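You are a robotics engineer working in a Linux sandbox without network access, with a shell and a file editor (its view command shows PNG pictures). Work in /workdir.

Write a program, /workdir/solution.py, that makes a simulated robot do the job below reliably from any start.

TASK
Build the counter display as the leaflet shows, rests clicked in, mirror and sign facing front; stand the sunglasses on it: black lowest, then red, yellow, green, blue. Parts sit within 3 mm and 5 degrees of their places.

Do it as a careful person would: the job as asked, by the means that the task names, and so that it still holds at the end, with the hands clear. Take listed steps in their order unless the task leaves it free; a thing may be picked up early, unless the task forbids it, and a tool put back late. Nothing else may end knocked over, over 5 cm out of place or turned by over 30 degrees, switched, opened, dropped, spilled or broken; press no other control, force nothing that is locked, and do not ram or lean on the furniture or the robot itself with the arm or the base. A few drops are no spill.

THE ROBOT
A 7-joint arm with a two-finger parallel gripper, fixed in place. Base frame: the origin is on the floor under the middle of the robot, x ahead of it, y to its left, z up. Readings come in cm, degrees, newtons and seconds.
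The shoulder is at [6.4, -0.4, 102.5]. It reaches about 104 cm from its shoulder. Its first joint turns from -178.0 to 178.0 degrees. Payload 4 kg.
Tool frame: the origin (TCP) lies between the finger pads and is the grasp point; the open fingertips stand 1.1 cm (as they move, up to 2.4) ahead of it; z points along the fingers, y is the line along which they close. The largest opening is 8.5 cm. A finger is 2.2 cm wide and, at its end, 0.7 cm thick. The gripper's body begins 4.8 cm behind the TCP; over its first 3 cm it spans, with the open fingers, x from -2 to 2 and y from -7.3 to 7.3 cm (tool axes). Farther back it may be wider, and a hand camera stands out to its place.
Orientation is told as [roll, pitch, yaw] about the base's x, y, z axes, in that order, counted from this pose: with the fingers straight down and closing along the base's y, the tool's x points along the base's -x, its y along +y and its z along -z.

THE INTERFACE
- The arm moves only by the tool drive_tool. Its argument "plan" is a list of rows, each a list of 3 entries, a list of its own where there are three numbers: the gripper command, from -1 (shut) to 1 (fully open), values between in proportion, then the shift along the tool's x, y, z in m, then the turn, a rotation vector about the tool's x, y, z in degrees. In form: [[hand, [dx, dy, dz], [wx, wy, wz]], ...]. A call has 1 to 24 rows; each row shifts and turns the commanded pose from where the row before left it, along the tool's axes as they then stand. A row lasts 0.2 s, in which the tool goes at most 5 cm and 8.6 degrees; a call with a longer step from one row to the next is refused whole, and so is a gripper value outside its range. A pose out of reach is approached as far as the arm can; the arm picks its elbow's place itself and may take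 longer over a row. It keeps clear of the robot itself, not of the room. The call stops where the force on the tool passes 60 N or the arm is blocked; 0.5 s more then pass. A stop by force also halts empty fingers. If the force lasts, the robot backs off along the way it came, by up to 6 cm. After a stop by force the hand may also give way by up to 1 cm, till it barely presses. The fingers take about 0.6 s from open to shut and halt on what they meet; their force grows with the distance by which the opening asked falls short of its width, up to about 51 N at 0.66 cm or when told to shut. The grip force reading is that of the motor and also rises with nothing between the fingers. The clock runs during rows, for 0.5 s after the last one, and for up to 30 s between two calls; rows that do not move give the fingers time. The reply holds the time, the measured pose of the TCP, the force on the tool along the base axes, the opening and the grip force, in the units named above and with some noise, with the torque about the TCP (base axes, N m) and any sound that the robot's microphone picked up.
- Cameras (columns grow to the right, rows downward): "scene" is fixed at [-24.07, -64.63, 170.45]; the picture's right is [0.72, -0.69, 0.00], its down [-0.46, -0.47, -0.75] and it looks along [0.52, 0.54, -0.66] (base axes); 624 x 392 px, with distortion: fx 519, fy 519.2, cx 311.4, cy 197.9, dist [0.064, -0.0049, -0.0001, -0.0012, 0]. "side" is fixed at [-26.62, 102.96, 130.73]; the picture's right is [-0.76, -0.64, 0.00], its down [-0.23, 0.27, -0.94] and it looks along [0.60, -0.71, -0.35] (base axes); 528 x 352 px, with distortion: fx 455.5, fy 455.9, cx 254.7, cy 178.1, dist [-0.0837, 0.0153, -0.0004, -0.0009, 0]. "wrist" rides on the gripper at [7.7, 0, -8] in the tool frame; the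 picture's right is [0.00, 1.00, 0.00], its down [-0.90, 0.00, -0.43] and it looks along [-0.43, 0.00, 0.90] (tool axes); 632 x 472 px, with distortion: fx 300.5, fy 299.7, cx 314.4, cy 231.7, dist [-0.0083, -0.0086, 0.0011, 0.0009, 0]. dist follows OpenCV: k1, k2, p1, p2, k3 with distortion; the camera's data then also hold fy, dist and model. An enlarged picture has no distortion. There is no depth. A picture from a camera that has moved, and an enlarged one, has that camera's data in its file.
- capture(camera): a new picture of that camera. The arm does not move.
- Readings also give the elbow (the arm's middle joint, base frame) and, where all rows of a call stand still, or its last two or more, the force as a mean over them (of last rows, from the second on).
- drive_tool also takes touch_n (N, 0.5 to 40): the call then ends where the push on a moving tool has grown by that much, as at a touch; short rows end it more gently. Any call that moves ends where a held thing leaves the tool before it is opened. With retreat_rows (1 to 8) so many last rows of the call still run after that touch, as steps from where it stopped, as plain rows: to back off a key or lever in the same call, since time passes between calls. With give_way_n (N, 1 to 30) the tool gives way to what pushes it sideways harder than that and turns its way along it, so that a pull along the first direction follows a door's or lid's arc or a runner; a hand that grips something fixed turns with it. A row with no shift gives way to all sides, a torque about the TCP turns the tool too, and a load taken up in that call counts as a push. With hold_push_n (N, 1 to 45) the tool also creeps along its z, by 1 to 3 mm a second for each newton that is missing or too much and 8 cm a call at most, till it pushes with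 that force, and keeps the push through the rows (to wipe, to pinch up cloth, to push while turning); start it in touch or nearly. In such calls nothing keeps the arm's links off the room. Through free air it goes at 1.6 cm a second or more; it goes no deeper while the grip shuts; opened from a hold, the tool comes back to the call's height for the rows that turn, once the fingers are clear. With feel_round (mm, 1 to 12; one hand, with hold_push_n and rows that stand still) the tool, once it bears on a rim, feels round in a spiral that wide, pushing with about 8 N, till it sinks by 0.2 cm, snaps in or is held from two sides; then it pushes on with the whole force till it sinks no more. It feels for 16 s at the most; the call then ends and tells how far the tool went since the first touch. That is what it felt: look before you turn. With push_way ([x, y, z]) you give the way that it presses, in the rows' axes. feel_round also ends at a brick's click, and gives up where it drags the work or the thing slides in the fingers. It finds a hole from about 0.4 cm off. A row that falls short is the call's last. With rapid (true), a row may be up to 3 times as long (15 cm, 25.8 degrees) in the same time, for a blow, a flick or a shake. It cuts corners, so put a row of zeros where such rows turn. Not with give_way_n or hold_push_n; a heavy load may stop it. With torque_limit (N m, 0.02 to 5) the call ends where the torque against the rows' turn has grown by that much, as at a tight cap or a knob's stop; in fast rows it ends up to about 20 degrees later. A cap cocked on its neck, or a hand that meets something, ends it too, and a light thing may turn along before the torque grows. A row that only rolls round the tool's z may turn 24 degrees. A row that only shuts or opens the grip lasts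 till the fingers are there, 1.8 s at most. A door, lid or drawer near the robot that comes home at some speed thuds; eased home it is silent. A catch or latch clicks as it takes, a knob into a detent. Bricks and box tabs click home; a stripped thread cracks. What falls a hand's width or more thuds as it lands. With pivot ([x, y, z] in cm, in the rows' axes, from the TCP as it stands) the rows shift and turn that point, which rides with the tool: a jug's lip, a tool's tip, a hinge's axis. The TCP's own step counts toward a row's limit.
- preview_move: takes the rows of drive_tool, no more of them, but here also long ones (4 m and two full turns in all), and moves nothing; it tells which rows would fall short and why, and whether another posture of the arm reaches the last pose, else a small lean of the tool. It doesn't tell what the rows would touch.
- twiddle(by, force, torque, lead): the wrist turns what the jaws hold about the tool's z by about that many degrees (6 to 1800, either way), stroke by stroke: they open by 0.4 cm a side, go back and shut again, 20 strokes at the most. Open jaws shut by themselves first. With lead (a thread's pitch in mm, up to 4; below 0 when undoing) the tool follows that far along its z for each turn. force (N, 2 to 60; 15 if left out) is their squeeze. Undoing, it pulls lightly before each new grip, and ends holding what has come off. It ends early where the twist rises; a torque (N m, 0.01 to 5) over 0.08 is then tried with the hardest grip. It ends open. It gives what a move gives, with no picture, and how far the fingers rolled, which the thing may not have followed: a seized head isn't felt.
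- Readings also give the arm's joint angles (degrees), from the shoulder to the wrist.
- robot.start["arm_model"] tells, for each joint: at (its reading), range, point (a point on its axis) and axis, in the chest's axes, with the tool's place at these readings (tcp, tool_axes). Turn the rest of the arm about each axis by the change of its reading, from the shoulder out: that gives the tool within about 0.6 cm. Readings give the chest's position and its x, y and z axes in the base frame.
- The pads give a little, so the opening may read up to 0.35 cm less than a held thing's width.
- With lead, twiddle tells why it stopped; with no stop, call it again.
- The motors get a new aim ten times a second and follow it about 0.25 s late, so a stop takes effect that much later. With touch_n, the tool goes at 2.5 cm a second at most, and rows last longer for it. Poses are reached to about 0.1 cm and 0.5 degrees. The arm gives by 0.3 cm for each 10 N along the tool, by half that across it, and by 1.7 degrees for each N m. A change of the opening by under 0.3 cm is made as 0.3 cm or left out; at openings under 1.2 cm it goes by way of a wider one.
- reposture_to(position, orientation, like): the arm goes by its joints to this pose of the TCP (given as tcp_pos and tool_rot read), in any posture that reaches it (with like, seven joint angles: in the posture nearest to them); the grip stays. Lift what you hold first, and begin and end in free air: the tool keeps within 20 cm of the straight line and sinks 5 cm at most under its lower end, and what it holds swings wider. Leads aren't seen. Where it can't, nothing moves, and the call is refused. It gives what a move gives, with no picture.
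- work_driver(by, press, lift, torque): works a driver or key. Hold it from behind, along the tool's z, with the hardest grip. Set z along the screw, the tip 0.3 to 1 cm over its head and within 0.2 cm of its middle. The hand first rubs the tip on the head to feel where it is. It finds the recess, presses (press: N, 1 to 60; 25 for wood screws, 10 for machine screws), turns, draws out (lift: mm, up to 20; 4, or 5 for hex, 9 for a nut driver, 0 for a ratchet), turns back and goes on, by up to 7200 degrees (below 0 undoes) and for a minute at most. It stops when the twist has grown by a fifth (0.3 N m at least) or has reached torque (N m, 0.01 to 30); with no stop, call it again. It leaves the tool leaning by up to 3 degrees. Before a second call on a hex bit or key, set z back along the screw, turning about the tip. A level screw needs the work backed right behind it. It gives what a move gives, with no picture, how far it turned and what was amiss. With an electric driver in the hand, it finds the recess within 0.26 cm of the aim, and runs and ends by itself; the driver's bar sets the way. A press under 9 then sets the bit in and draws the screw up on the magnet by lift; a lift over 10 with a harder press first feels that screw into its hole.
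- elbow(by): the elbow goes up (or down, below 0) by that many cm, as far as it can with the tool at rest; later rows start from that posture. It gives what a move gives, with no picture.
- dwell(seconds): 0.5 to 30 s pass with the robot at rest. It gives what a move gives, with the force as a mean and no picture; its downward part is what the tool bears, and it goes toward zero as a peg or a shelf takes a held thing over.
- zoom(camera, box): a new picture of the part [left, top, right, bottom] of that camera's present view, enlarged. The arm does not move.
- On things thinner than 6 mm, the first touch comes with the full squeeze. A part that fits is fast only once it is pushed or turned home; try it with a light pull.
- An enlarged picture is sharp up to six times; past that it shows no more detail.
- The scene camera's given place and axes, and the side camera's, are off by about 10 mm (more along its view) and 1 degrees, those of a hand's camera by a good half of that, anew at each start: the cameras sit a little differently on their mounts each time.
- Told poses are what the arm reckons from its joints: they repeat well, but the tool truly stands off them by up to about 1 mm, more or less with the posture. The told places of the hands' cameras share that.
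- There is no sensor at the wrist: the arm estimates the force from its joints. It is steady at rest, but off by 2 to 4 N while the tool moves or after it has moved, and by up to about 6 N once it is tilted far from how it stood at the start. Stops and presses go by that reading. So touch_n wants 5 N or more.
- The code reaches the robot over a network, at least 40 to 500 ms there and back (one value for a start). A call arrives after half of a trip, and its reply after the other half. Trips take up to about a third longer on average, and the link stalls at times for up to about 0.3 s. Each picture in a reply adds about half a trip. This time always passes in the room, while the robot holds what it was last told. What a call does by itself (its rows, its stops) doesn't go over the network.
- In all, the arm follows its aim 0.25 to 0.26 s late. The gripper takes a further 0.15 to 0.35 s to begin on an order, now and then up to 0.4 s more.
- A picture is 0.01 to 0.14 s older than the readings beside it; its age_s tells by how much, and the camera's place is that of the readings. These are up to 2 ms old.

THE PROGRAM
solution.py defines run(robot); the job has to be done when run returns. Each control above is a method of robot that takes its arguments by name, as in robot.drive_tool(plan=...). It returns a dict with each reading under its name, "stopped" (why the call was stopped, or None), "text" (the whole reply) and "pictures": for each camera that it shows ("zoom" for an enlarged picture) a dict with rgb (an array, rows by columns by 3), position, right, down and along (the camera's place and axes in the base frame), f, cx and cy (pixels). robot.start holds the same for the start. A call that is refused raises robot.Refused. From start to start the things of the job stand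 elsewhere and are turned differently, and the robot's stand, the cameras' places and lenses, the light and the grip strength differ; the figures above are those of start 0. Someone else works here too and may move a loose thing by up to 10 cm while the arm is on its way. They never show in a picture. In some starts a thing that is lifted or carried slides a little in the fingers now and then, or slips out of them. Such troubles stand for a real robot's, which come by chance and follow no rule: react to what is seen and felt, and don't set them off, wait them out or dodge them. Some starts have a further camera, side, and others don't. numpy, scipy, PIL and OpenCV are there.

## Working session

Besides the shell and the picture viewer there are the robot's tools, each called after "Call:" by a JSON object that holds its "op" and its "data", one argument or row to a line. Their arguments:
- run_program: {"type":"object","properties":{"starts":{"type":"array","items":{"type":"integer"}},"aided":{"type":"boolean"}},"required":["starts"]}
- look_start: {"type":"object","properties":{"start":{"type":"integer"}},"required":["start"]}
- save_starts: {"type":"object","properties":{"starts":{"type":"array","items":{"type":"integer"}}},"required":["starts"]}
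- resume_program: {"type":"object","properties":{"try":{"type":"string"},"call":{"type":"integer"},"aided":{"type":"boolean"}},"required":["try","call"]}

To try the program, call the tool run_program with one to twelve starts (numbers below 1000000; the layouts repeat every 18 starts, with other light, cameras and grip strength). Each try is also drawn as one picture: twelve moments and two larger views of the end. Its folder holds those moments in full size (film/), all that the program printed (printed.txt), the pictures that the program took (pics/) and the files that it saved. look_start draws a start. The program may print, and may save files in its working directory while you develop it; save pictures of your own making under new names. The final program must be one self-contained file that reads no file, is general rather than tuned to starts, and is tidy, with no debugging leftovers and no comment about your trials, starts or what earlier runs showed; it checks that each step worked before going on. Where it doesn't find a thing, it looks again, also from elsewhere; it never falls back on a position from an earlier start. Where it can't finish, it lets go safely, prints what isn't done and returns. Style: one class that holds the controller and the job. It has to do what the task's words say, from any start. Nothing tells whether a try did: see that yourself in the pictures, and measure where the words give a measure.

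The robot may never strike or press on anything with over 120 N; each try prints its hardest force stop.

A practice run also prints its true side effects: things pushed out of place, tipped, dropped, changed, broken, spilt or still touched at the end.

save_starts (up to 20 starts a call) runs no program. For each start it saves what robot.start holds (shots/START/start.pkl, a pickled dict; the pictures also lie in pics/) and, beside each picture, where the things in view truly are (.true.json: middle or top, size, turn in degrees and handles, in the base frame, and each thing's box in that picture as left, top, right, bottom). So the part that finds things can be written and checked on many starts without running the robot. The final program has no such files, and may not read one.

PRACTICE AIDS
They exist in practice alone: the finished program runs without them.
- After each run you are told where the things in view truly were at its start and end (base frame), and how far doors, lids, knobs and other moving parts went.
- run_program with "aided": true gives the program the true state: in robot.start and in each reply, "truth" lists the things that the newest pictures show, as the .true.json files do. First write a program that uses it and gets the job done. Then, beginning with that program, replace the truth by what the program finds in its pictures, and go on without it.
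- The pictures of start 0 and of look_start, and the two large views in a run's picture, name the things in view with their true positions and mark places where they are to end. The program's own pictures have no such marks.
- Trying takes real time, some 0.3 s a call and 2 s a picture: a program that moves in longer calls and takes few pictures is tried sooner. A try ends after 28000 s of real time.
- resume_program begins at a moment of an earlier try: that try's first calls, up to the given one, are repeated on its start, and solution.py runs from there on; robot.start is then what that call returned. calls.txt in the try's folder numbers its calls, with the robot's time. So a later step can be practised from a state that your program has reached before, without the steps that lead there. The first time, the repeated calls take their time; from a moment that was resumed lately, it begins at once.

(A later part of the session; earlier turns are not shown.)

```bash
cd /workdir && sed -n 385,960p src/e_job.py
```

```text
                found = far
        if found.support < 0.3 or found.count < 20:
            return False
        self.put(part, found.pose)
        return True

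    # ------------------------------------------------------------------------ planning

    def hosts(self, place):
        """The parts that carry the part of this place."""
        name, number = place
        if name in ("rest", "glasses"):
            return [self.built["shelf", number]]
        return [self.built["side", side] for side in (0, 1)] if name in ("shelf", "mirror") else []

    def seat(self, place):
        """Where the part of this place belongs."""
        name, number = place
        if name == "side":
            return self.base.pose @ BASE_SEAT @ shift(0.9, (8.2, -8.2)[number], -1.1)
        if name == "sign":
            return self.base.pose @ BASE_SEAT @ shift(-13.4, 0, -1.1)
        if name in ("rest", "glasses"):
            return self.hosts(place)[0].pose @ shift(-0.1 if name == "rest" else -0.49, 0, 0.9)
        point = (12, 0, 14.8) if name == "mirror" else (STEP_RUN * number - 10.6, 0, STEP_RISE * number + 2.7)
        left, right = (apply(side.pose, point) for side in self.hosts(place))
        return shift(*(left + right) / 2) @ turn("z", np.degrees(np.arctan2(*(left - right)[:2] * (-1, 1))))

    def tool_for(self, part, pose, grip, tilt, placing):
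        """The tool's pose in the frame of the part at this pose. A part that is set in tilts with the
        hand; one that is taken tilts as far as its holder lets it, and the pads make up the rest."""
        if placing:
            return about((0, 0, part.kind.nose), turn("y", -tilt)) @ grip.pose
        play = min(tilt, part.kind.play, 2 if part.place else tilt) if erect(pose) else 0
        return turn("y", -play) @ about(grip.contact, turn("y", play - tilt)) @ grip.pose

    def righted(self, grip, tilt):
        """Where a tilted hand, with the grip loosened, has pushed the part upright."""
        return shift(0.2 * (tilt > 3)) @ about(grip.contact, turn("y", -tilt)) @ grip.pose

    def access(self, part, pose, tilts=(0,), placing=False):
        """For each grip of the part at this pose: what it costs to have the hand there
        (infinite where it can't be), and the tilt to use."""
        known, obstacles = part.kind, self.solids(part)
        choices = list(itertools.product(known.grips, tilts))
        tools = pose @ np.array([self.tool_for(part, pose, *choice, placing) for choice in choices])
        pushed = placing and part.name == "mirror"
        last = pose @ np.array([self.righted(*choice) for choice in choices]) if pushed else tools
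        rise = known.entry + 0.5 if placing else known.lift
        poses = np.stack([tools, shift(0, 0, rise) @ tools, last, last @ shift(0, 0, -2)], 1)
        room, _, roll = (value.reshape(-1, 4) for value in self.posture(poses.reshape(-1, 4, 4)))
        costs = (np.tile(np.subtract(tilts, tilts[0]), len(known.grips)) ** 2 / (30 if placing else 12)
                 + np.maximum(1 - room[:, :2].min(1), 0) + np.maximum(np.abs(roll[:, 0]) - 160, 0) / 8)
        costs[(room[:, :2].min(1) < 0) | (tools[:, 2, 2] > 0.02)] = np.inf
        costs += 40 * np.maximum(tools[:, 2, 2] + 0.2, 0)
        wrists = tools[:, :2, 3] - (self.hand_length + 5) * tools[:, :2, 2] - self.shoulder[:2]
        costs += np.maximum(30 - np.linalg.norm(wrists, axis=1), 0) / 2
        sizes = np.array([(grip.width, grip.play if placing else grip.spread) for grip, _ in choices])
        for width, extra in np.unique(sizes, axis=0):
            chosen = (sizes == (width, extra)).all(1) & np.isfinite(costs)
            if chosen.any():
                bodies = poses[chosen].reshape(-1, 1, 4, 4) @ hand_boxes(width + extra)
                fingers, rest = (clearance(body, obstacles, 0.8).reshape(-1, 4).min(1)
                                 for body in (bodies[:, :4], bodies[:, 4:]))
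                shut = clearance(tools[chosen, None] @ hand_boxes(width)[:4], obstacles, 0.8)
                tight = 15 * np.maximum(0.25 - np.minimum(fingers, shut + 0.1), 0) + 25 * (0.8 - rest) ** 2
                costs[chosen] += np.where((fingers < 0.03) | (rest < 0.15) | (shut < 0.02), np.inf, tight)
        costs = costs.reshape(len(known.grips), -1)
        return costs.min(1), np.array(tilts)[costs.argmin(1)]

    def stages(self, part):
        """Ways to set a part down to grip it anew: the pose in which it is let go, and the one in
        which it ends. It can go into a holder, onto a free spot or over the end of a ledge; a shelf
        can also be let go on a slant, to drop upright."""
        known, obstacles = part.kind, self.standing(self.tray.pose[2, 3], part)
        middle = (0.6 * (part.name == "side"), 0, 0)
        poses = [home @ about(middle, turn("z", flip)) for home in self.free_homes(part)
                 for flip in ((0, 180) if part.name in ("rest", "side") else (0,))]
        for ledge, flip, stance in itertools.product(LEDGES, (0, 180), known.stances):
            pose = self.tray.pose @ ledge @ turn("z", flip) @ stance
            if part.name != "rest" and clearance((shift(0, 0, 0.3) @ pose @ part.shape.solids)[None], obstacles)[0] > 0:
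                poses.append(pose)
        spots = [self.tray.pose @ shift(x, y, 0) for x in range(-15, 10, 3) for y in (25, 29, 33)]
        spots.sort(key=lambda spot: difference(spot, self.tray.pose @ shift(-3, 29))[0])
        drops = []
        for yaw, stance in itertools.product(range(0, 360, 45), known.stances):
            lying = np.array(spots) @ turn("z", yaw) @ stance
            gaps = clearance(lying[:, None] @ part.shape.solids, obstacles, 4.0)
            if gaps.max() > 0.5:
                pose = lying[np.argmax(gaps.round(1))]
                drops.append((shift(0, 0, 0.25) @ pose, pose))
                if part.name == "shelf" and stance[2, 2] > 0.9:
                    drops += [(pose @ about((1.5 * side, 0, 0), turn("y", 50 * side)), pose) for side in (-1, 1)]
        return [(pose, pose) for pose in poses] + drops

    def blocked(self, place, part):
        """Tells whether another loose part lies where this one is to go."""
        body = shift(0, 0, 0.5) @ self.seat(place) @ part.shape.solids
        return any(clearance(body[None], other.pose @ other.shape.solids)[0] < -0.1
                   for other in self.things(self.tray, self.base, part) if other.place is None)

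    def plan(self, part, place, staged):
        """The first move of the cheapest way to bring a part to its place, or None."""
        known = part.kind
        own = np.array([grip.cost + 6 * sum(grip is other for other in part.failed) for grip in known.grips])
        taking, pick_tilts = self.access(part, part.pose, known.pick_tilts if erect(part.pose) else known.slants)
        placing, place_tilts = self.access(part, self.seat(place), known.place_tilts, True)
        if self.blocked(place, part):
            placing += np.inf
        stages = self.stages(part) if staged else []
        setting = np.array([placing + [0 if grip.final else 25 for grip in known.grips]]
                           + [self.access(part, pose, placing=True)[0] for pose, _ in stages])
        onward = np.r_[0, np.full(len(stages), np.inf)]
        if stages:
            retaking = np.array([self.access(part, pose)[0] for _, pose in stages])
            for _ in range(3):
                onward[1:] = ((own + retaking[:, None] + setting).min(2) + 12 + onward).min(1)
        totals = own + taking + setting + onward[:, None]
        index, grip = np.unravel_index(np.argmin(totals), totals.shape)
        if not np.isfinite(totals[index, grip]):
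            return None
        move = Record(part=part, grip=known.grips[grip], cost=totals[index, grip], pick_tilt=pick_tilts[grip],
                      place=place, place_tilt=place_tilts[grip])
        if index:
            move.place, move.place_tilt, (move.stage, move.outcome) = None, 0, stages[index - 1]
        return move

    def in_the_way(self, part):
        """Tells whether a part reaches into the room that the display takes."""
        room = self.base.pose @ boxes((-14.5, 14.5, -10, 10, 0, 30))
        return clearance((part.pose @ part.shape.solids)[None], room)[0] < 0

    def improvise(self, part):
        """Adds to the usual grips some that can take the part where it lies."""
        usual = KINDS[part.name]
        downward = [grip for grip in usual.grips if (part.pose @ grip.pose)[2, 2] < 0]
        part.kind = altered(usual, grips=varied(downward or usual.grips, usual.shape, self.random))
        costs = self.access(part, part.pose)[0]
        part.kind.grips = usual.grips + [part.kind.grips[index] for index in np.argsort(costs)[:30]]

    def candidates(self, place):
        """The parts that might go to this place."""
        name, number = place
        return [self.built[place]] if place in self.built else [
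            part for part in self.parts if part.name == name and part.place is None
            and part.pose is not None and part.colour in (None, GLASSES_ORDER[number])]

    def choose(self, place):
        """The best next move toward filling a place: straight there if that can be done well, else by
        way of a stage. A part that has fallen onto the display comes first, since the next one might
        shut it in."""
        parts = self.candidates(place)
        fallen = [part for part in parts if self.in_the_way(part)]
        for group, way in itertools.product((fallen, parts), ("straight", "staged", "improvised")):
            for part in group if way == "improvised" else ():
                self.improvise(part)
            moves = [move for move in (self.plan(part, place, way != "straight") for part in group) if move]
            best = min(moves, key=lambda move: move.cost, default=None)
            if best and (way != "straight" or best.grip.final):
                return best
        return None

    # ------------------------------------------------------------------------ handling

    def approach(self, move):
        """Brings the open fingers round the part, as long as it is seen to be where it was. A hand
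        that closes upward would see the part edge on, so it looks from higher up."""
        part, grip, expected = move.part, move.grip, move.part.pose
        hold = self.tool_for(part, expected, grip, move.pick_tilt, False)
        edge_on = abs((expected @ hold)[2, 1]) > 0.8
        self.opening = grip.width + grip.spread
        if not self.travel(self.eased(shift(0, 0, 9 * edge_on) @ expected @ hold @ shift(0, 0, -5.5))):
            self.doubt = self.tool[:3, 3]
            return False
        if not self.recognise([self.look_at(part, expected)], part, [expected], 0.7):
            self.doubt = part.pose[:3, 3]
            part.failed.append(grip)
            return False
        if not alike(expected, part.pose, 0.6, 5):
            return False
        goal, free = part.pose @ hold, self.force
        if edge_on:
            self.travel(self.eased(goal @ shift(0, 0, -5.5)))
        if self.follow([self.eased(goal @ shift(0, 0, -back)) for back in (4.5, 2.5, 0)], pace=0.8, touch_n=9):
            self.settle(goal)
        self.unload(free)
        if difference(self.tool, goal)[0] < 0.45 and (edge_on or self.in_place(part)):
            return True
        self.back_off(move)
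        return False

    def in_place(self, part):
        """Tells whether a part that lies free is still between the fingers."""
        if any(difference(part.pose, self.tray.pose @ home)[0] < 1 for home in part.kind.homes) or part.place:
            return True
        expected = part.pose
        return self.recognise([self.look_at(part, expected)], part, [expected]) and alike(expected, part.pose, 0.5, 5)

    def pick(self, move):
        """Takes the part and draws it clear. Tells whether it is in the hand."""
        part, grip = move.part, move.grip
        if not self.approach(move):
            return False
        move.origin = part.pose
        if grip.sink:
            self.follow([self.aim @ shift(0, 0, grip.sink)], pace=0.3, touch_n=6)
        self.set_opening(0.0)
        askew = 0 if erect(part.pose) else abs(move.pick_tilt) / 30
        if 0.5 * grip.width < self.width < 1.2 * grip.width + 0.15 + askew:
            self.take_over(part, grip)
            if self.draw_out(part):
                return True
        self.release(grip.width + min(grip.spread, 1.1))
        self.back_off(move)
        return False

    def draw_out(self, part):
        """Draws the held part clear of where it stood. A tilted hand can wedge a plate in its slot,
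        so it eases a part that sticks across that slot."""
        def pulled(aside, rise):
            goal = self.eased(shift(aside, 0, rise) @ start)
            if self.follow([goal], pace=0.5, touch_n=14):
                self.aim = goal
            return self.tool[2, 3] > goal[2, 3] - 0.35 or self.hand_empty()

        start = self.aim
        return any(pulled(aside, 0.6) and pulled(aside, part.kind.lift) for aside in (0, 0.2, 0.4, 0.6, 0.3, -0.2))

    def back_off(self, move):
        """Gives up a grip that has not worked."""
        move.part.failed.append(move.grip)
        self.doubt = move.part.pose[:3, 3]
        self.withdraw()

    def hand_empty(self):
        return self.width < 0.12

    def take_over(self, part, grip):
        """Counts the part as held: flat between the pads, and along them where it was seen."""
        offset = untwist(inverse(self.tool) @ self.pose_of(part) @ grip.pose)
        self.held, part.pose = part, twist(offset * (1, 0, 1, 0, 1, 0)) @ inverse(grip.pose)
        self.built.pop(part.place, None)
        part.place = None

    def release(self, opening):
        part = self.held
        if part:
            pose, self.held = self.pose_of(part), None
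            self.put(part, pose)
        self.set_opening(opening)

    def withdraw(self):
        """Draws the open fingers back along themselves."""
        self.follow([self.eased(self.aim @ shift(0, 0, -back)) for back in (2.5, 5)], pace=0.8, touch_n=12)

    def goal_of(self, move):
        return self.seat(move.place) if move.place else move.stage

    def carry_pose(self, move, height):
        """The tool's pose with the held part at this height over its goal."""
        tilt = about((0, 0, move.part.kind.nose), turn("y", -move.place_tilt))
        return shift(0, 0, height) @ self.goal_of(move) @ tilt @ inverse(move.part.pose)

    def height_left(self, move):
        return self.tool[2, 3] - self.carry_pose(move, 0)[2, 3]

    def line_up(self, move, heights):
        """Brings the held part over its goal, by sight of both. Tells whether that has worked."""
        part = move.part
        for height in heights:
            goal = self.eased(self.carry_pose(move, part.kind.entry + height))
            if self.hand_empty() or not self.travel(goal) and (self.stopped or not alike(self.tool, goal, 1.5, 6)):
< truncated lines 273-274 >
..._of(part), self.goal_of(move), margin=2 + height)]
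            if move.place:
                self.track_display(views[0], self.hosts(move.place), part)
            seen = self.track_held(views + self.far_views(part, self.pose_of(part), self.goal_of(move)))
        return seen

    def hover(self, move, aside=np.eye(4)):
        """Brings the part just over its seat, or beside it. Gives the force in free air."""
        pose, free = aside @ self.carry_pose(move, move.part.kind.entry + 0.5), self.force
        if not self.follow([pose], pace=0.6, touch_n=8):
            return free
        self.settle(pose)
        return self.force

    def touch_down(self, move, aside=np.eye(4)):
        self.follow([aside @ self.carry_pose(move, -0.25)], pace=0.3, touch_n=7)

    def lower(self, move):
        """Lowers the part until it bears on something, and feels for its seat if it is not in it yet.
        Tells whether it is in, and gives the force in free air."""
        free, caught = self.hover(move), move.part.kind.caught
        self.touch_down(move)
        if self.height_left(move) > caught and not self.hand_empty() and "snap" not in self.heard:
            self.run_rows([self.aim] * 3, hold_push_n=9, feel_round=3.5, push_way=(-self.aim[2, :3]).tolist())
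        return -0.5 < self.height_left(move) < caught or "snap" in self.heard, free

    def thread(self, move):
        """Sets the mirror on the posts just behind their slots, slides it along itself until its
        notches drop over them, and draws it forward into the slots, the end farther from the hand
        first. Tells whether it is in, and gives the force in free air."""
        goal, near = self.goal_of(move), np.copysign(1, move.grip.contact[1])
        lead = about((0, 8.2 * near, 1.4), turn("x", 0.5 * near) @ turn("z", -0.3 * near))
        aside = goal @ shift(0.55) @ lead @ inverse(goal)
        free = self.hover(move, aside)
        self.touch_down(move, aside)
        if self.height_left(move) > 3.1:
            self.wipe(goal[:3, 1], [0.1] * 6 + [-0.1] * 12, 0.8)
        if self.height_left(move) > 3.1:
            return False, free
        return self.height_left(move) < 1.7 or self.wipe(goal[:3, 0], [-0.1] * 18, 0.17), free

    def wipe(self, way, steps, enough):
        """Bears down lightly on the mirror and slides it step by step, following it down where it
        drops. Tells whether both of its ends have sunk enough."""
        def ends():
            return apply(self.pose_of(self.held), [(0, -8.2, 1.4), (0, 8.2, 1.4)])[:, 2]

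        self.lift(-0.3, pace=0.3)
        start, level = ends(), self.tool[2, 3]
        for step in steps:
            self.run_rows([shift(*step * way) @ self.aim])
            while level - self.tool[2, 3] > 0.1 and (start - ends()).min() < 1.2:
                drop, level = level - self.tool[2, 3], self.tool[2, 3]
                self.lift(-drop, pace=0.3)
            if (start - ends()).min() > enough or self.hand_empty():
                return not self.hand_empty()
        return False

    def press(self, free, limit):
        """Presses down, harder and harder, until something clicks."""
        for _ in range(8):
            load = self.force[2] - free[2]
            if "snap" in self.heard or load > limit - 3:
                break
            self.lift(-min(0.6, (limit - load) / 24), pace=0.3)
        return "snap" in self.heard

    def set_upright(self, move):
        """Loosens the grip so that the part slides home, and pushes it upright if it went in tilted.
        With sunglasses the hand leans away further as it does so, to keep off the mirror."""
        part, grip = move.part, move.grip
        contact = apply(self.pose_of(part), grip.contact)
        push = shift(*(apply(self.goal_of(move) @ shift(0.2), grip.contact) - contact)[:2], 0)
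        self.release(grip.width + grip.play)
        if move.place and move.place_tilt > 3:
            lean = about(contact, turn("y", -5 if part.name == "glasses" else 0))
            self.follow([self.eased(push @ lean @ self.aim)], pace=0.3, touch_n=8)
            self.follow([self.eased(shift(-0.3, 0, 2.3) @ self.aim)], pace=0.6)
        self.put(part, self.goal_of(move))

    def insert(self, move):
        """Sets the held part into its place or on its stage, and lets go of it once it is in."""
        part, self.heard = move.part, ""
        for attempt in range(6):
            if not self.line_up(move, (2.2, 0.6)[attempt % 2:]):
                if self.hand_empty():
                    return False
                self.lift(1.5, pace=0.5)
                continue
            inside, free = self.thread(move) if move.place == ("mirror", 0) else self.lower(move)
            if self.hand_empty():
                return False
            if inside:
                if move.place and part.name == "rest":
                    part.clicked = self.press(free, 42)
                self.unload(free)
                self.set_upright(move)
                self.withdraw()
                return True
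            self.unload(free)
            self.lift(part.kind.entry + 0.6 - self.height_left(move), pace=0.5)
        return False

    def put_back(self, move):
        """Sets the held part down where it was taken from."""
        move.place, move.place_tilt = None, move.pick_tilt
        move.stage = move.outcome = move.origin
        if not self.insert(move) and not self.hand_empty():
            self.follow([self.carry_pose(move, 0)], pace=0.3, touch_n=7)
            self.set_upright(move)
            self.withdraw()
        move.part.failed.append(move.grip)

    def carry_out(self, move):
        """Makes a move. Tells whether it has brought the part into a place on the display."""
        part = move.part
        if not self.pick(move):
            return False
        if not self.insert(move) and not self.hand_empty():
            self.put_back(move)
        if self.held:
            self.lose(part)
            self.set_opening(3.0)
        elif move.place:
            self.built[move.place], part.place, part.sits = part, move.place, False
        else:
            part.pose, self.doubt = move.outcome, move.outcome[:3, 3]
        return part.place is not None

    def way_out(self, part):
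        """A level shift after which a lying part can be gripped, with as much room as may be, or None."""
        body, middle = part.pose @ part.shape.solids, apply(inverse(self.tray.pose) @ part.pose, centre_of(part.shape))
        obstacles, ways = self.standing(self.outline(part, part.pose)[:, 2].min() + 0.1, part), []
        for heading, distance in itertools.product(range(0, 360, 15), (2, 4, 6, 9)):
            way = distance * turn("z", heading)[:3, 0]
            gaps = clearance(np.array([shift(*share * way) @ body for share in np.linspace(0, 1, 19)]), obstacles, 3.0)
            inside = (np.abs(middle + way)[:2] < np.maximum(np.abs(middle[:2]) + 0.1, (14, 36))).all()
            if inside and gaps.min() > min(gaps[0], 0.1) - 0.05:
                ways.append((gaps[-1] - distance / 20, *way))
        return next((np.array(way) for _, *way in sorted(ways, reverse=True)
                     if np.isfinite(self.access(part, shift(*way) @ part.pose, part.kind.slants)[0]).any()), None)

    def drag(self, part):
        """Slides a part that can't be gripped where it lies into the open, under the shut
        fingertips. Tells whether there was a way to."""
        way, above = self.way_out(part), apply(part.pose, centre_of(part.shape)) + (0, 0, 10)
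        top = above[2] - first_hit(above, above[None] - (0, 0, 1), part.pose @ part.shape.solids)[0]
        if way is None or part.place or not 0 < top - self.tray.pose[2, 3] < 3.5:
            return False
        tips = shift(*above[:2], top)
        poses = np.array([tips @ turn("y", -lean) @ turn("z", heading) @ DOWN @ shift(0, 0, -tip_ahead(0))
                          for lean in (0, 8, 16, 24, 32) for heading in (180, 90, 270)])
        body, obstacles = hand_boxes(0), self.standing(tips[2, 3] - 0.3, part)
        merit = np.min([np.minimum(self.posture(ends)[0], clearance(ends[:, None] @ body, obstacles, 0.8))
                        for ends in (poses, shift(*way) @ poses)], axis=0)
        if merit.max() < 0.1:
            return False
        goal, self.opening, self.doubt = poses[np.argmax(merit.round(1))], 0.0, tips[:3, 3] + way
        if self.travel(self.eased(shift(0, 0, 3) @ goal)):
            self.follow([shift(0, 0, -0.3) @ goal], pace=0.4, touch_n=6)
            if abs(self.tool[2, 3] - goal[2, 3]) < 0.8:
                self.follow([shift(*way) @ self.aim], pace=0.5, hold_push_n=7, push_way=(-self.aim[2, :3]).tolist())
        return True

    def push_home(self, part):
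        """Presses a rest that stands in its socket with the shut fingertips. Tells whether it clicks."""
        tips = self.pose_of(part) @ shift(-0.5, 0, 1.9 + tip_ahead(0))
        self.opening = 0.0
        choices = [tips @ turn("z", heading) @ DOWN for heading in (180, 0)]
        goal = max(choices, key=lambda pose: self.gaps([shift(0, 0, 3) @ pose])[0])
        self.travel(shift(0, 0, 3) @ goal)
        self.heard, free = "", self.force
        self.follow([shift(0, 0, -0.3) @ goal], pace=0.4, touch_n=8)
        clicked = self.press(free, 54)
        self.unload(free)
        self.lift(4)
        return clicked

    def seated(self, place, views, thorough=False):
        """Tells whether the pictures show the part of this place in its seat; None if they don't
        show it at all."""
        part, seat = self.built[place], self.seat(place)
        finds = [self.sighting(views, part, shift(0, 0, rise) @ seat, (0.3, 0.3, 0.25, 2, 2, 2))
                 for rise in (0, 0.7 * part.kind.entry)]
        if thorough:
            finds.append(hunt(views, part.shape, seat, level_stiffness((0.8, 0.8, 0.8, 5, 12, 5), part.shape, seat),
                              self.solids(part)))
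        found = best_of(finds)
        if not self.borne_out(part, found):
            return None
        part.pose = found.pose
        middle = part.shape.edges.reshape(-1, 3).mean(0)
        distance = np.linalg.norm(apply(found.pose, middle) - apply(seat, middle))
        if distance > 0.28 or difference(found.pose, seat)[1] > 4.5:
            return False
        part.pose = fit(views, [part.shape], seat, stiffness(part.kind.slack), self.solids(part), 0.3).pose
        return True

    def check(self, place):
        """Looks at a part that has just been set in, from more sides if in doubt, and presses a rest
        that has not clicked."""
        part = self.built[place]
        view = self.look_at(part, part.pose, margin=3)
        self.track_display(view, self.hosts(place), part)
        verdict = self.seated(place, [view] + self.far_views(part, part.pose))
        if not verdict:
            points = self.outline(part, self.seat(place))
            views = self.look_round(points.mean(0), np.ptp(points, axis=0) / 2 + 2, 22)
            verdict = self.seated(place, views + self.far_views(part, part.pose), True)
        if verdict is None:
            self.lose(part)
        elif verdict and part.name == "rest":
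            part.clicked = part.clicked or any(self.push_home(part) for _ in range(3))
        part.sits = bool(verdict)
        return part.sits

    def centre(self, place):
        """Slides sunglasses that stand a little to one side into the middle of their shelf."""
        part, seat = self.built[place], self.seat(place)
        aside = apply(inverse(seat) @ part.pose, centre_of(part.shape))[1]
        move = self.plan(part, place, False) if abs(aside) > 0.14 else None
        if move and move.grip.final and move.pick_tilt < 3 and self.approach(move):
            self.set_opening(0.0)
            self.follow([shift(*-aside * seat[:3, 1]) @ self.aim], pace=0.3)
            self.set_opening(move.grip.width + move.grip.play)
            self.withdraw()
            self.check(place)

    # ------------------------------------------------------------------------ the job

    def inspect(self):
        """Looks over the parts that stand loosely on the display: they may have been knocked since."""
        views = self.look_round(apply(self.base.pose, (0, 0, 12)), (15, 10, 12), 36)
        self.track_display(views[1], [], None)
        carriers = [host.place for place in self.built for host in self.hosts(place)]
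        for place in [place for place in self.built if place[0] != "rest" and place not in carriers]:
            if not self.seated(place, views):
                self.check(place)

    def open_places(self):
        return [place for place in PLACES if place not in self.built or not self.built[place].sits]

    def fill(self):
        """Fills the open places in their order, with as many tries as it takes, within reason.
        Tells whether there is a part in each."""
        tries = dict.fromkeys(PLACES, 12)
        while True:
            if self.twisted():
                self.straighten()
            while self.doubt is not None:
                self.clear_doubt()
            place = next((place for place in self.open_places() if tries[place] > 0 or place not in self.built), None)
            if place is None or tries[place] <= 0:
                return place is None
            move = self.choose(place)
            tries[place] -= 1 if move else 3
            if move is None:
                if not any(self.drag(part) for part in self.candidates(place)):
                    self.find_parts(self.overview())
            elif self.carry_out(move) and self.check(place) and place[0] == "glasses":
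                self.centre(place)

    def build(self):
        """Does the job, as far as it can be done."""
        if not any(self.survey() for _ in range(3)):
            return
        for _ in range(3):
            if not self.fill():
                return
            self.inspect()
            if not self.open_places():
                return

    def finish(self):
        """Sets down what may still be in the hand, and draws the hand clear of the work."""
        if self.held:
            self.lift(self.tray.pose[2, 3] - self.tool[2, 3], pace=0.5, touch_n=7)
            self.release(self.width + 0.85)
            self.withdraw()
        if self.tray.pose is not None:
            self.travel(self.eased(self.tray.pose @ shift(-8, 0, 40) @ turn("z", attitude(self.aim)[1]) @ DOWN))

    def report(self):
        """Prints what isn't done."""
        for name, number in self.open_places():
            print(f"Not in place: {name} {number + 1}")
        for (name, number), part in self.built.items():
            if name == "rest" and not part.clicked:
                print(f"Not clicked in: rest {number + 1}")


def run(robot):
    builder = DisplayBuilder(robot)
    try:
        builder.build()
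    except robot.Refused as refusal:
        print("The robot refused a move:", refusal)
    builder.finish()
    builder.report()
```

```bash
cd /workdir && cat src/d_ctl.py
```

```text
# ---------------------------------------------------------------------------- the job


class DisplayBuilder:
    """Drives the arm, keeps track of the parts by sight, and builds the display."""

    def __init__(self, robot):
        self.robot = robot
        self.heard = ""
        self.read(robot.start)
        self.opening = self.width
        self.arm = robot.start["arm_model"]
        self.chest = shift(*robot.start["chest position"])
        self.chest[:3, :3] = np.array(robot.start["chest axes"]).T
        self.first_tool = inverse(self.chest) @ self.tool
        points = apply(self.chest, self.arm["point"])
        self.shoulder = np.r_[points[0, :2], points[1, 2]]
        self.upper_arm = np.linalg.norm(points[3] - points[1])
        self.forearm = np.linalg.norm(points[5] - points[3])
        self.hand_length = np.linalg.norm(apply(self.chest, self.arm["tcp"]) - points[5])
        self.cameras = {name: Record(name=name, told=camera_pose(picture), mount=np.eye(4), wood=None,
                                     f=picture["f"], centre=np.array([picture["cx"], picture["cy"]]),
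                                     size=np.array(picture["rgb"].shape[1::-1]))
                        for name, picture in robot.start["pictures"].items()}
        self.wrist = self.cameras.pop("wrist")
        self.wrist_seat = inverse(self.tool) @ self.wrist.told
        self.tray, self.base = Record(shape=TRAY, pose=None), Record(shape=BASE, pose=None)
        self.room = np.zeros((0, 4, 4))
        self.parts = []
        for name, number in PLACES:
            colour = GLASSES_ORDER[number] if name == "glasses" else None
            shape = Record(**vars(KINDS[name].shape))
            if colour:
                shape.tint, shape.body = TINTS[colour], TINTS[colour] + shape.body
            self.parts.append(Record(name=name, colour=colour, kind=KINDS[name], shape=shape,
                                     pose=None, last=None, hunch=None, place=None, sits=False, clicked=False,
                                     failed=[]))
        self.held = None
        self.built = {}
        self.doubt = None
        self.random = np.random.default_rng(0)

    # ------------------------------------------------------------------------ the arm

    def read(self, reply):
        """Takes over the readings of a reply. Out of contact, the tool is where it is aimed."""
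        self.tool = shift(*reply["tcp_pos"])
        self.tool[:3, :3] = Rotation.from_euler("xyz", reply["tool_rot"], degrees=True).as_matrix()
        self.aim = self.tool = self.tool @ DOWN
        self.width = reply["width"]
        self.force = np.array(reply["force"])
        self.joints = np.array(reply["joint angles"])
        self.elbow = np.array(reply["elbow"])
        self.stopped = reply.get("stopped")
        lines = reply.get("text", "").splitlines()
        self.fell_short = any(line.startswith("out of reach") for line in lines)
        self.heard += " ".join(line for line in lines if line.startswith("heard"))

    def posture(self, poses):
        """For tool poses, with the elbow up: the room left before the arm's limits (negative
        where it can't get there), the wrist's bend and the last joint's angle."""
        poses = np.array(poses)
        way = poses[:, :3, 2]
        span = poses[:, :3, 3] - self.hand_length * way - self.shoulder
        length = np.linalg.norm(span, axis=1, keepdims=True)
        ahead = span / length
        up = (0, 0, 1) - ahead * ahead[:, 2:]
        up /= np.linalg.norm(up, axis=1, keepdims=True)
        near = (length ** 2 + self.upper_arm ** 2 - self.forearm ** 2) / (2 * length)
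        elbow = near * ahead + np.sqrt(np.maximum(self.upper_arm ** 2 - near ** 2, 0)) * up
        forward = (elbow * span)[:, :2].sum(1) / np.linalg.norm(span[:, :2], axis=1)
        forearm = span - elbow
        forearm /= np.linalg.norm(forearm, axis=1, keepdims=True)
        bend = np.degrees(np.arccos(np.clip((forearm * way).sum(1), -1, 1)))
        roll = np.degrees(np.arctan2((forearm * poses[:, :3, 1]).sum(1),
                                     (forearm * poses[:, :3, 0]).sum(1)))
        room = np.min([self.upper_arm + self.forearm - 0.7 - length[:, 0], length[:, 0] - 27,
                       (112 - bend) / 2, (bend - 12) / 2, forward - 3], axis=0)
        return room, bend, roll

    def eased(self, pose):
        """The pose, leaned about the TCP just enough to be in reach."""
        if self.posture([pose])[0][0] >= 0:
            return pose
        out = pose[:3, 3] - self.shoulder
        axis = np.cross(out, (0, 0, 1)) / np.linalg.norm(out[:2])
        angles = np.radians(sorted(np.arange(-40, 60, 0.5), key=abs))
        poses = np.tile(pose, (len(angles), 1, 1))
        poses[:, :3, :3] = Rotation.from_rotvec(angles[:, None] * axis).as_matrix() @ pose[:3, :3]
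        too_flat = poses[:, 2, 2] > max(pose[2, 2], -0.5) + 1e-6
        return poses[np.argmax(np.minimum(self.posture(poses)[0], 0) - 100 * too_flat)]

    def run_rows(self, poses, **guards):
        """Leads the tool through the poses, one row each. Tells whether it went all the way."""
        grip = float(np.clip(self.opening / 4.25 - 1, -1, 1))
        poses = list(poses) + [poses[-1]]
        for first in range(0, len(poses), 24):
            batch = poses[first:first + 24]
            steps = [inverse(a) @ b for a, b in zip([self.aim] + batch, batch)]
            plan = [[grip, (step[:3, 3] / 100).tolist(), np.degrees(rotation_vector(step)).tolist()]
                    for step in steps]
            self.read(self.robot.drive_tool(plan=plan, **guards))
            if self.stopped or self.fell_short:
                return False
            if first + 24 < len(poses):
                self.aim = batch[-1]
        return True

    def follow(self, path, pace=4.0, **guards):
        """Goes along a path of poses at this pace (cm a row), starting and ending gently."""
        path = [self.aim] + list(path)
        costs = [max(distance, angle / 1.8) for distance, angle in map(difference, path, path[1:])]
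        marks = np.r_[0, np.cumsum(costs)]
        stops, done = [], 0.0
        while done < marks[-1] - 1e-6 or not stops:
            done = min(marks[-1], done + min(pace, 1.2 + done, 0.8 + (marks[-1] - done) / 2))
            stops.append(done)
        poses = []
        for stop in stops:
            index = int(np.clip(np.searchsorted(marks, stop) - 1, 0, len(costs) - 1))
            share = (stop - marks[index]) / costs[index] if costs[index] > 1e-9 else 1.0
            start, end = path[index], path[index + 1]
            pose = start @ spin(rotation_vector(inverse(start) @ end) * share)
            pose[:3, 3] = start[:3, 3] + (end[:3, 3] - start[:3, 3]) * share
            poses.append(pose)
        return self.run_rows(poses, **guards)

    def settle(self, pose):
        """Takes out what is left between the tool and a pose that it has been sent to."""
        for _ in range(2):
            if alike(self.tool, pose, 0.07, 0.3):
                break
            self.follow([pose], pace=1.0)

    def set_opening(self, opening):
        aim, self.opening = self.aim, opening
        if self.run_rows([aim]):
            self.aim = aim

    def joints_for(self, pose):
        """Joint angles that put the tool at this pose with the elbow up."""
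        span = pose[:3, 3] - self.hand_length * pose[:3, 2] - self.shoulder
        _, bend, roll = self.posture([pose])
        length, a, b = np.linalg.norm(span), self.upper_arm, self.forearm
        lift = np.arccos(span[2] / length) - np.arccos((a * a + length ** 2 - b * b) / (2 * a * length))
        fold = np.pi - np.arccos((a * a + b * b - length ** 2) / (2 * a * b))
        return np.array([np.degrees(np.arctan2(span[1], span[0])), np.degrees(lift), 0,
                         np.degrees(fold), 0, bend[0], np.clip(roll[0], -170, 170)])

    def twisted(self):
        """Tells whether the wrist is bent backward or far aside, or the elbow has swung out."""
        return self.joints[5] < 0 or np.abs(self.joints[[2, 4]]).max() > 80

    def swing(self, joints):
        """Takes the arm by its joints to about these angles. Tells whether it has found a way."""
        pose = self.chest
        for point, axis, change in zip(self.arm["point"], self.arm["axis"], np.radians(joints - self.arm["at"])):
            pose = pose @ about(point, spin(np.multiply(axis, change)))
        pose = pose @ self.first_tool @ inverse(DOWN)
        angles = Rotation.from_matrix(pose[:3, :3]).as_euler("xyz", degrees=True)
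        with contextlib.suppress(self.robot.Refused):
            self.read(self.robot.reposture_to(position=pose[:3, 3].tolist(), orientation=angles.tolist(),
                                              like=joints.tolist()))
            return True
        return False

    def straighten(self):
        """Lifts the hand high over the work, and there turns it upright, with the elbow up and the
        wrist unwound: at once or else in steps, by way of a posture with the hand held up."""
        height = self.shoulder[2] + 14
        self.follow([self.eased(shift(0, 0, rise) @ self.aim)
                     for rise in np.linspace(0, max(height - self.tool[2, 3], 0), 12)[1:]])
        x, y = self.tool[:2, 3] - self.shoulder[:2]
        bearing = turn("z", np.clip(np.degrees(np.arctan2(y, x)), -45, 45))
        goal = self.joints_for(shift(*self.shoulder[:2], height) @ bearing @ shift(42) @ turn("z", 180) @ DOWN)
        raised = (self.joints + goal) / 2
        raised[[1, 3, 5]] = 15, 75, 0
        if not self.swing(goal):
            for joints in np.r_[np.linspace(self.joints, raised, 9)[1:], np.linspace(raised, goal, 9)[1:]]:
                self.swing(joints)

    def raise_elbow(self):
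        """The elbow sags to one side as the hand turns; this brings it back up."""
        sag = self.shoulder[2] + self.upper_arm * np.cos(np.radians(self.joints_for(self.tool)[1])) - self.elbow[2]
        if sag > 2.5:
            with contextlib.suppress(self.robot.Refused):
                self.read(self.robot.elbow(by=float(sag)))

    def lift(self, height, **guards):
        return self.follow([self.eased(shift(0, 0, height) @ self.aim)], **guards)

    def unload(self, free):
        """Backs off until the tool bears no more than it did in free air."""
        for _ in range(4):
            load = self.force[2] - free[2]
            if load < 3.5:
                break
            self.lift((load - 1) / 24, pace=0.5)

    # ------------------------------------------------------------------------ the room

    def pose_of(self, thing):
        """A thing's pose is kept in the tool's frame while it is held."""
        return self.tool @ thing.pose if thing is self.held else thing.pose

    def put(self, thing, pose):
        thing.pose = inverse(self.tool) @ pose if thing is self.held else pose

    def things(self, *without):
        """All things whose place is known, but for some."""
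        return [thing for thing in [self.tray, self.base] + self.parts
                if thing.pose is not None and all(thing is not other for other in without)]

    def solids(self, *without):
        return np.concatenate([self.room] + [self.pose_of(thing) @ thing.shape.solids
                                             for thing in self.things(*without)])

    def standing(self, level, *without):
        """The solids that rise above this level."""
        solids = self.solids(*without)
        return solids[solids[:, 2, 3] + np.abs(solids[:, 2, :3]).sum(1) > level + 0.2]

    def gaps(self, poses, limit=2.0):
        """How far the hand, and what it holds, would be from everything else at these poses."""
        body = hand_boxes(max(self.width, self.opening))
        if self.held:
            body = np.concatenate([body, self.held.pose @ self.held.shape.solids])
        return clearance(np.array(poses)[:, None] @ body, self.solids(self.held), limit)

    def route(self, goal, height, back):
        """A path to the goal: up to a height, drawn back toward the robot, across, and down."""
        corners = [self.aim]
        for pose in (self.aim, goal):
            if height or back:
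                corners.append(shift(-back, 0, max(height - pose[2, 3], 0)) @ pose)
        corners.append(goal)
        best = None
        for extra in (0, 1, -1):
            path = []
            for index, (start, end) in enumerate(zip(corners, corners[1:])):
                turns = extra if index == len(corners) // 2 - 1 else 0
                distance, angle = difference(start, end)
                count = int(max(distance / 1.5, (angle + 360 * abs(turns)) / 5)) + 1
                path += glide(start, end, np.arange(1, count + 1) / count, turns)
            path = [self.eased(pose) for pose in path[:-1]] + [goal]
            roll = np.unwrap(np.r_[self.joints[6], self.posture([self.aim] + path)[2]], period=360)[1:]
            strain = np.abs(np.diff(roll)).sum() + 3 * max(abs(roll[-1]) - 165, 0)
            strain += 1000 * (np.abs(roll[1:]).max() > max(200, abs(roll[0]) + 5))
            if best is None or strain < best[0]:
                best = strain, path
            if strain < 120:
                break
        return best[1]

    def clear_route(self, goal):
        """The shortest of some routes to the goal that keeps clear of the room."""
        ends = self.gaps([self.aim, goal])
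        floor = (goal if self.tray.pose is None else self.tray.pose)[2, 3]
        low = max(self.aim[2, 3], goal[2, 3])
        choices = [(0, 0)] + sorted(((max(low, floor + 10) + rise, back) for rise in (0, 4, 9, 15, 22, 30)
                                     for back in (0, 6, 14)), key=lambda choice: choice[0] + 0.7 * choice[1])
        best = None
        for height, back in choices:
            path = self.route(goal, height, back)
            points = np.array(path)[:, :3, 3]
            wanted = np.minimum(ends[0] + 0.15 * np.linalg.norm(points - self.aim[:3, 3], axis=1),
                                ends[1] + 0.15 * np.linalg.norm(points - goal[:3, 3], axis=1))
            spare = (self.gaps(path) - np.minimum(wanted - 0.15, 1.8)).min()
            spare = min(spare, self.posture(path)[0].min() + 0.5)
            if best is None or spare > best[0]:
                best = spare, path
            if spare >= 0:
                break
        return best[1]

    def travel(self, goal):
        """Goes to the goal, from a fresh posture if the arm gets stuck. Tells whether it is there."""
        arrived = self.follow(self.clear_route(goal))
        if self.fell_short and (self.twisted() or abs(self.joints[6]) > 172):
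            self.straighten()
            arrived = self.follow(self.clear_route(goal))
        if arrived and self.gaps([goal])[0] > 1:
            self.raise_elbow()
        if arrived and not alike(self.tool, goal, 0.3, 1):
            arrived = self.follow([goal])
        return arrived

    # ------------------------------------------------------------------------ looking

    def look(self, points=None, margin=1.0, camera=None):
        """A picture, from the hand's camera if no other is named, enlarged to these points."""
        camera = camera or self.wrist
        body = self.tool @ grown(hand_boxes(self.width), 0.15)
        if camera is self.wrist:
            place, body = self.tool @ self.wrist_seat, body[:13]
        else:
            joints = [self.shoulder - (0, 0, 30), self.shoulder, self.elbow,
                      apply(self.tool, (0, 0, -self.hand_length))]
            place = camera.told
            body = np.concatenate([body] + [beam(*ends, 5.5) for ends in zip(joints, joints[1:])])
        size = camera.size
        low, extent = np.zeros(2), size.astype(float)
        if points is not None:
            pixels, depth = project(Record(pose=place @ camera.mount, **vars(camera)), np.reshape(points, (-1, 3)))
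            border = (margin * camera.f / depth)[:, None]
            first = np.clip((pixels - border).min(0), 0, size)
            last = np.clip((pixels + border).max(0), 0, size)
            extent = size * np.clip(((last - first) / size).max(), 0.18, 1)
            low = np.clip((first + last - extent) / 2, 0, size - extent)
        box = np.r_[low, low + extent].round().astype(int).tolist()
        return make_view(self.robot.zoom(camera=camera.name, box=box)["pictures"]["zoom"], camera, body)
```

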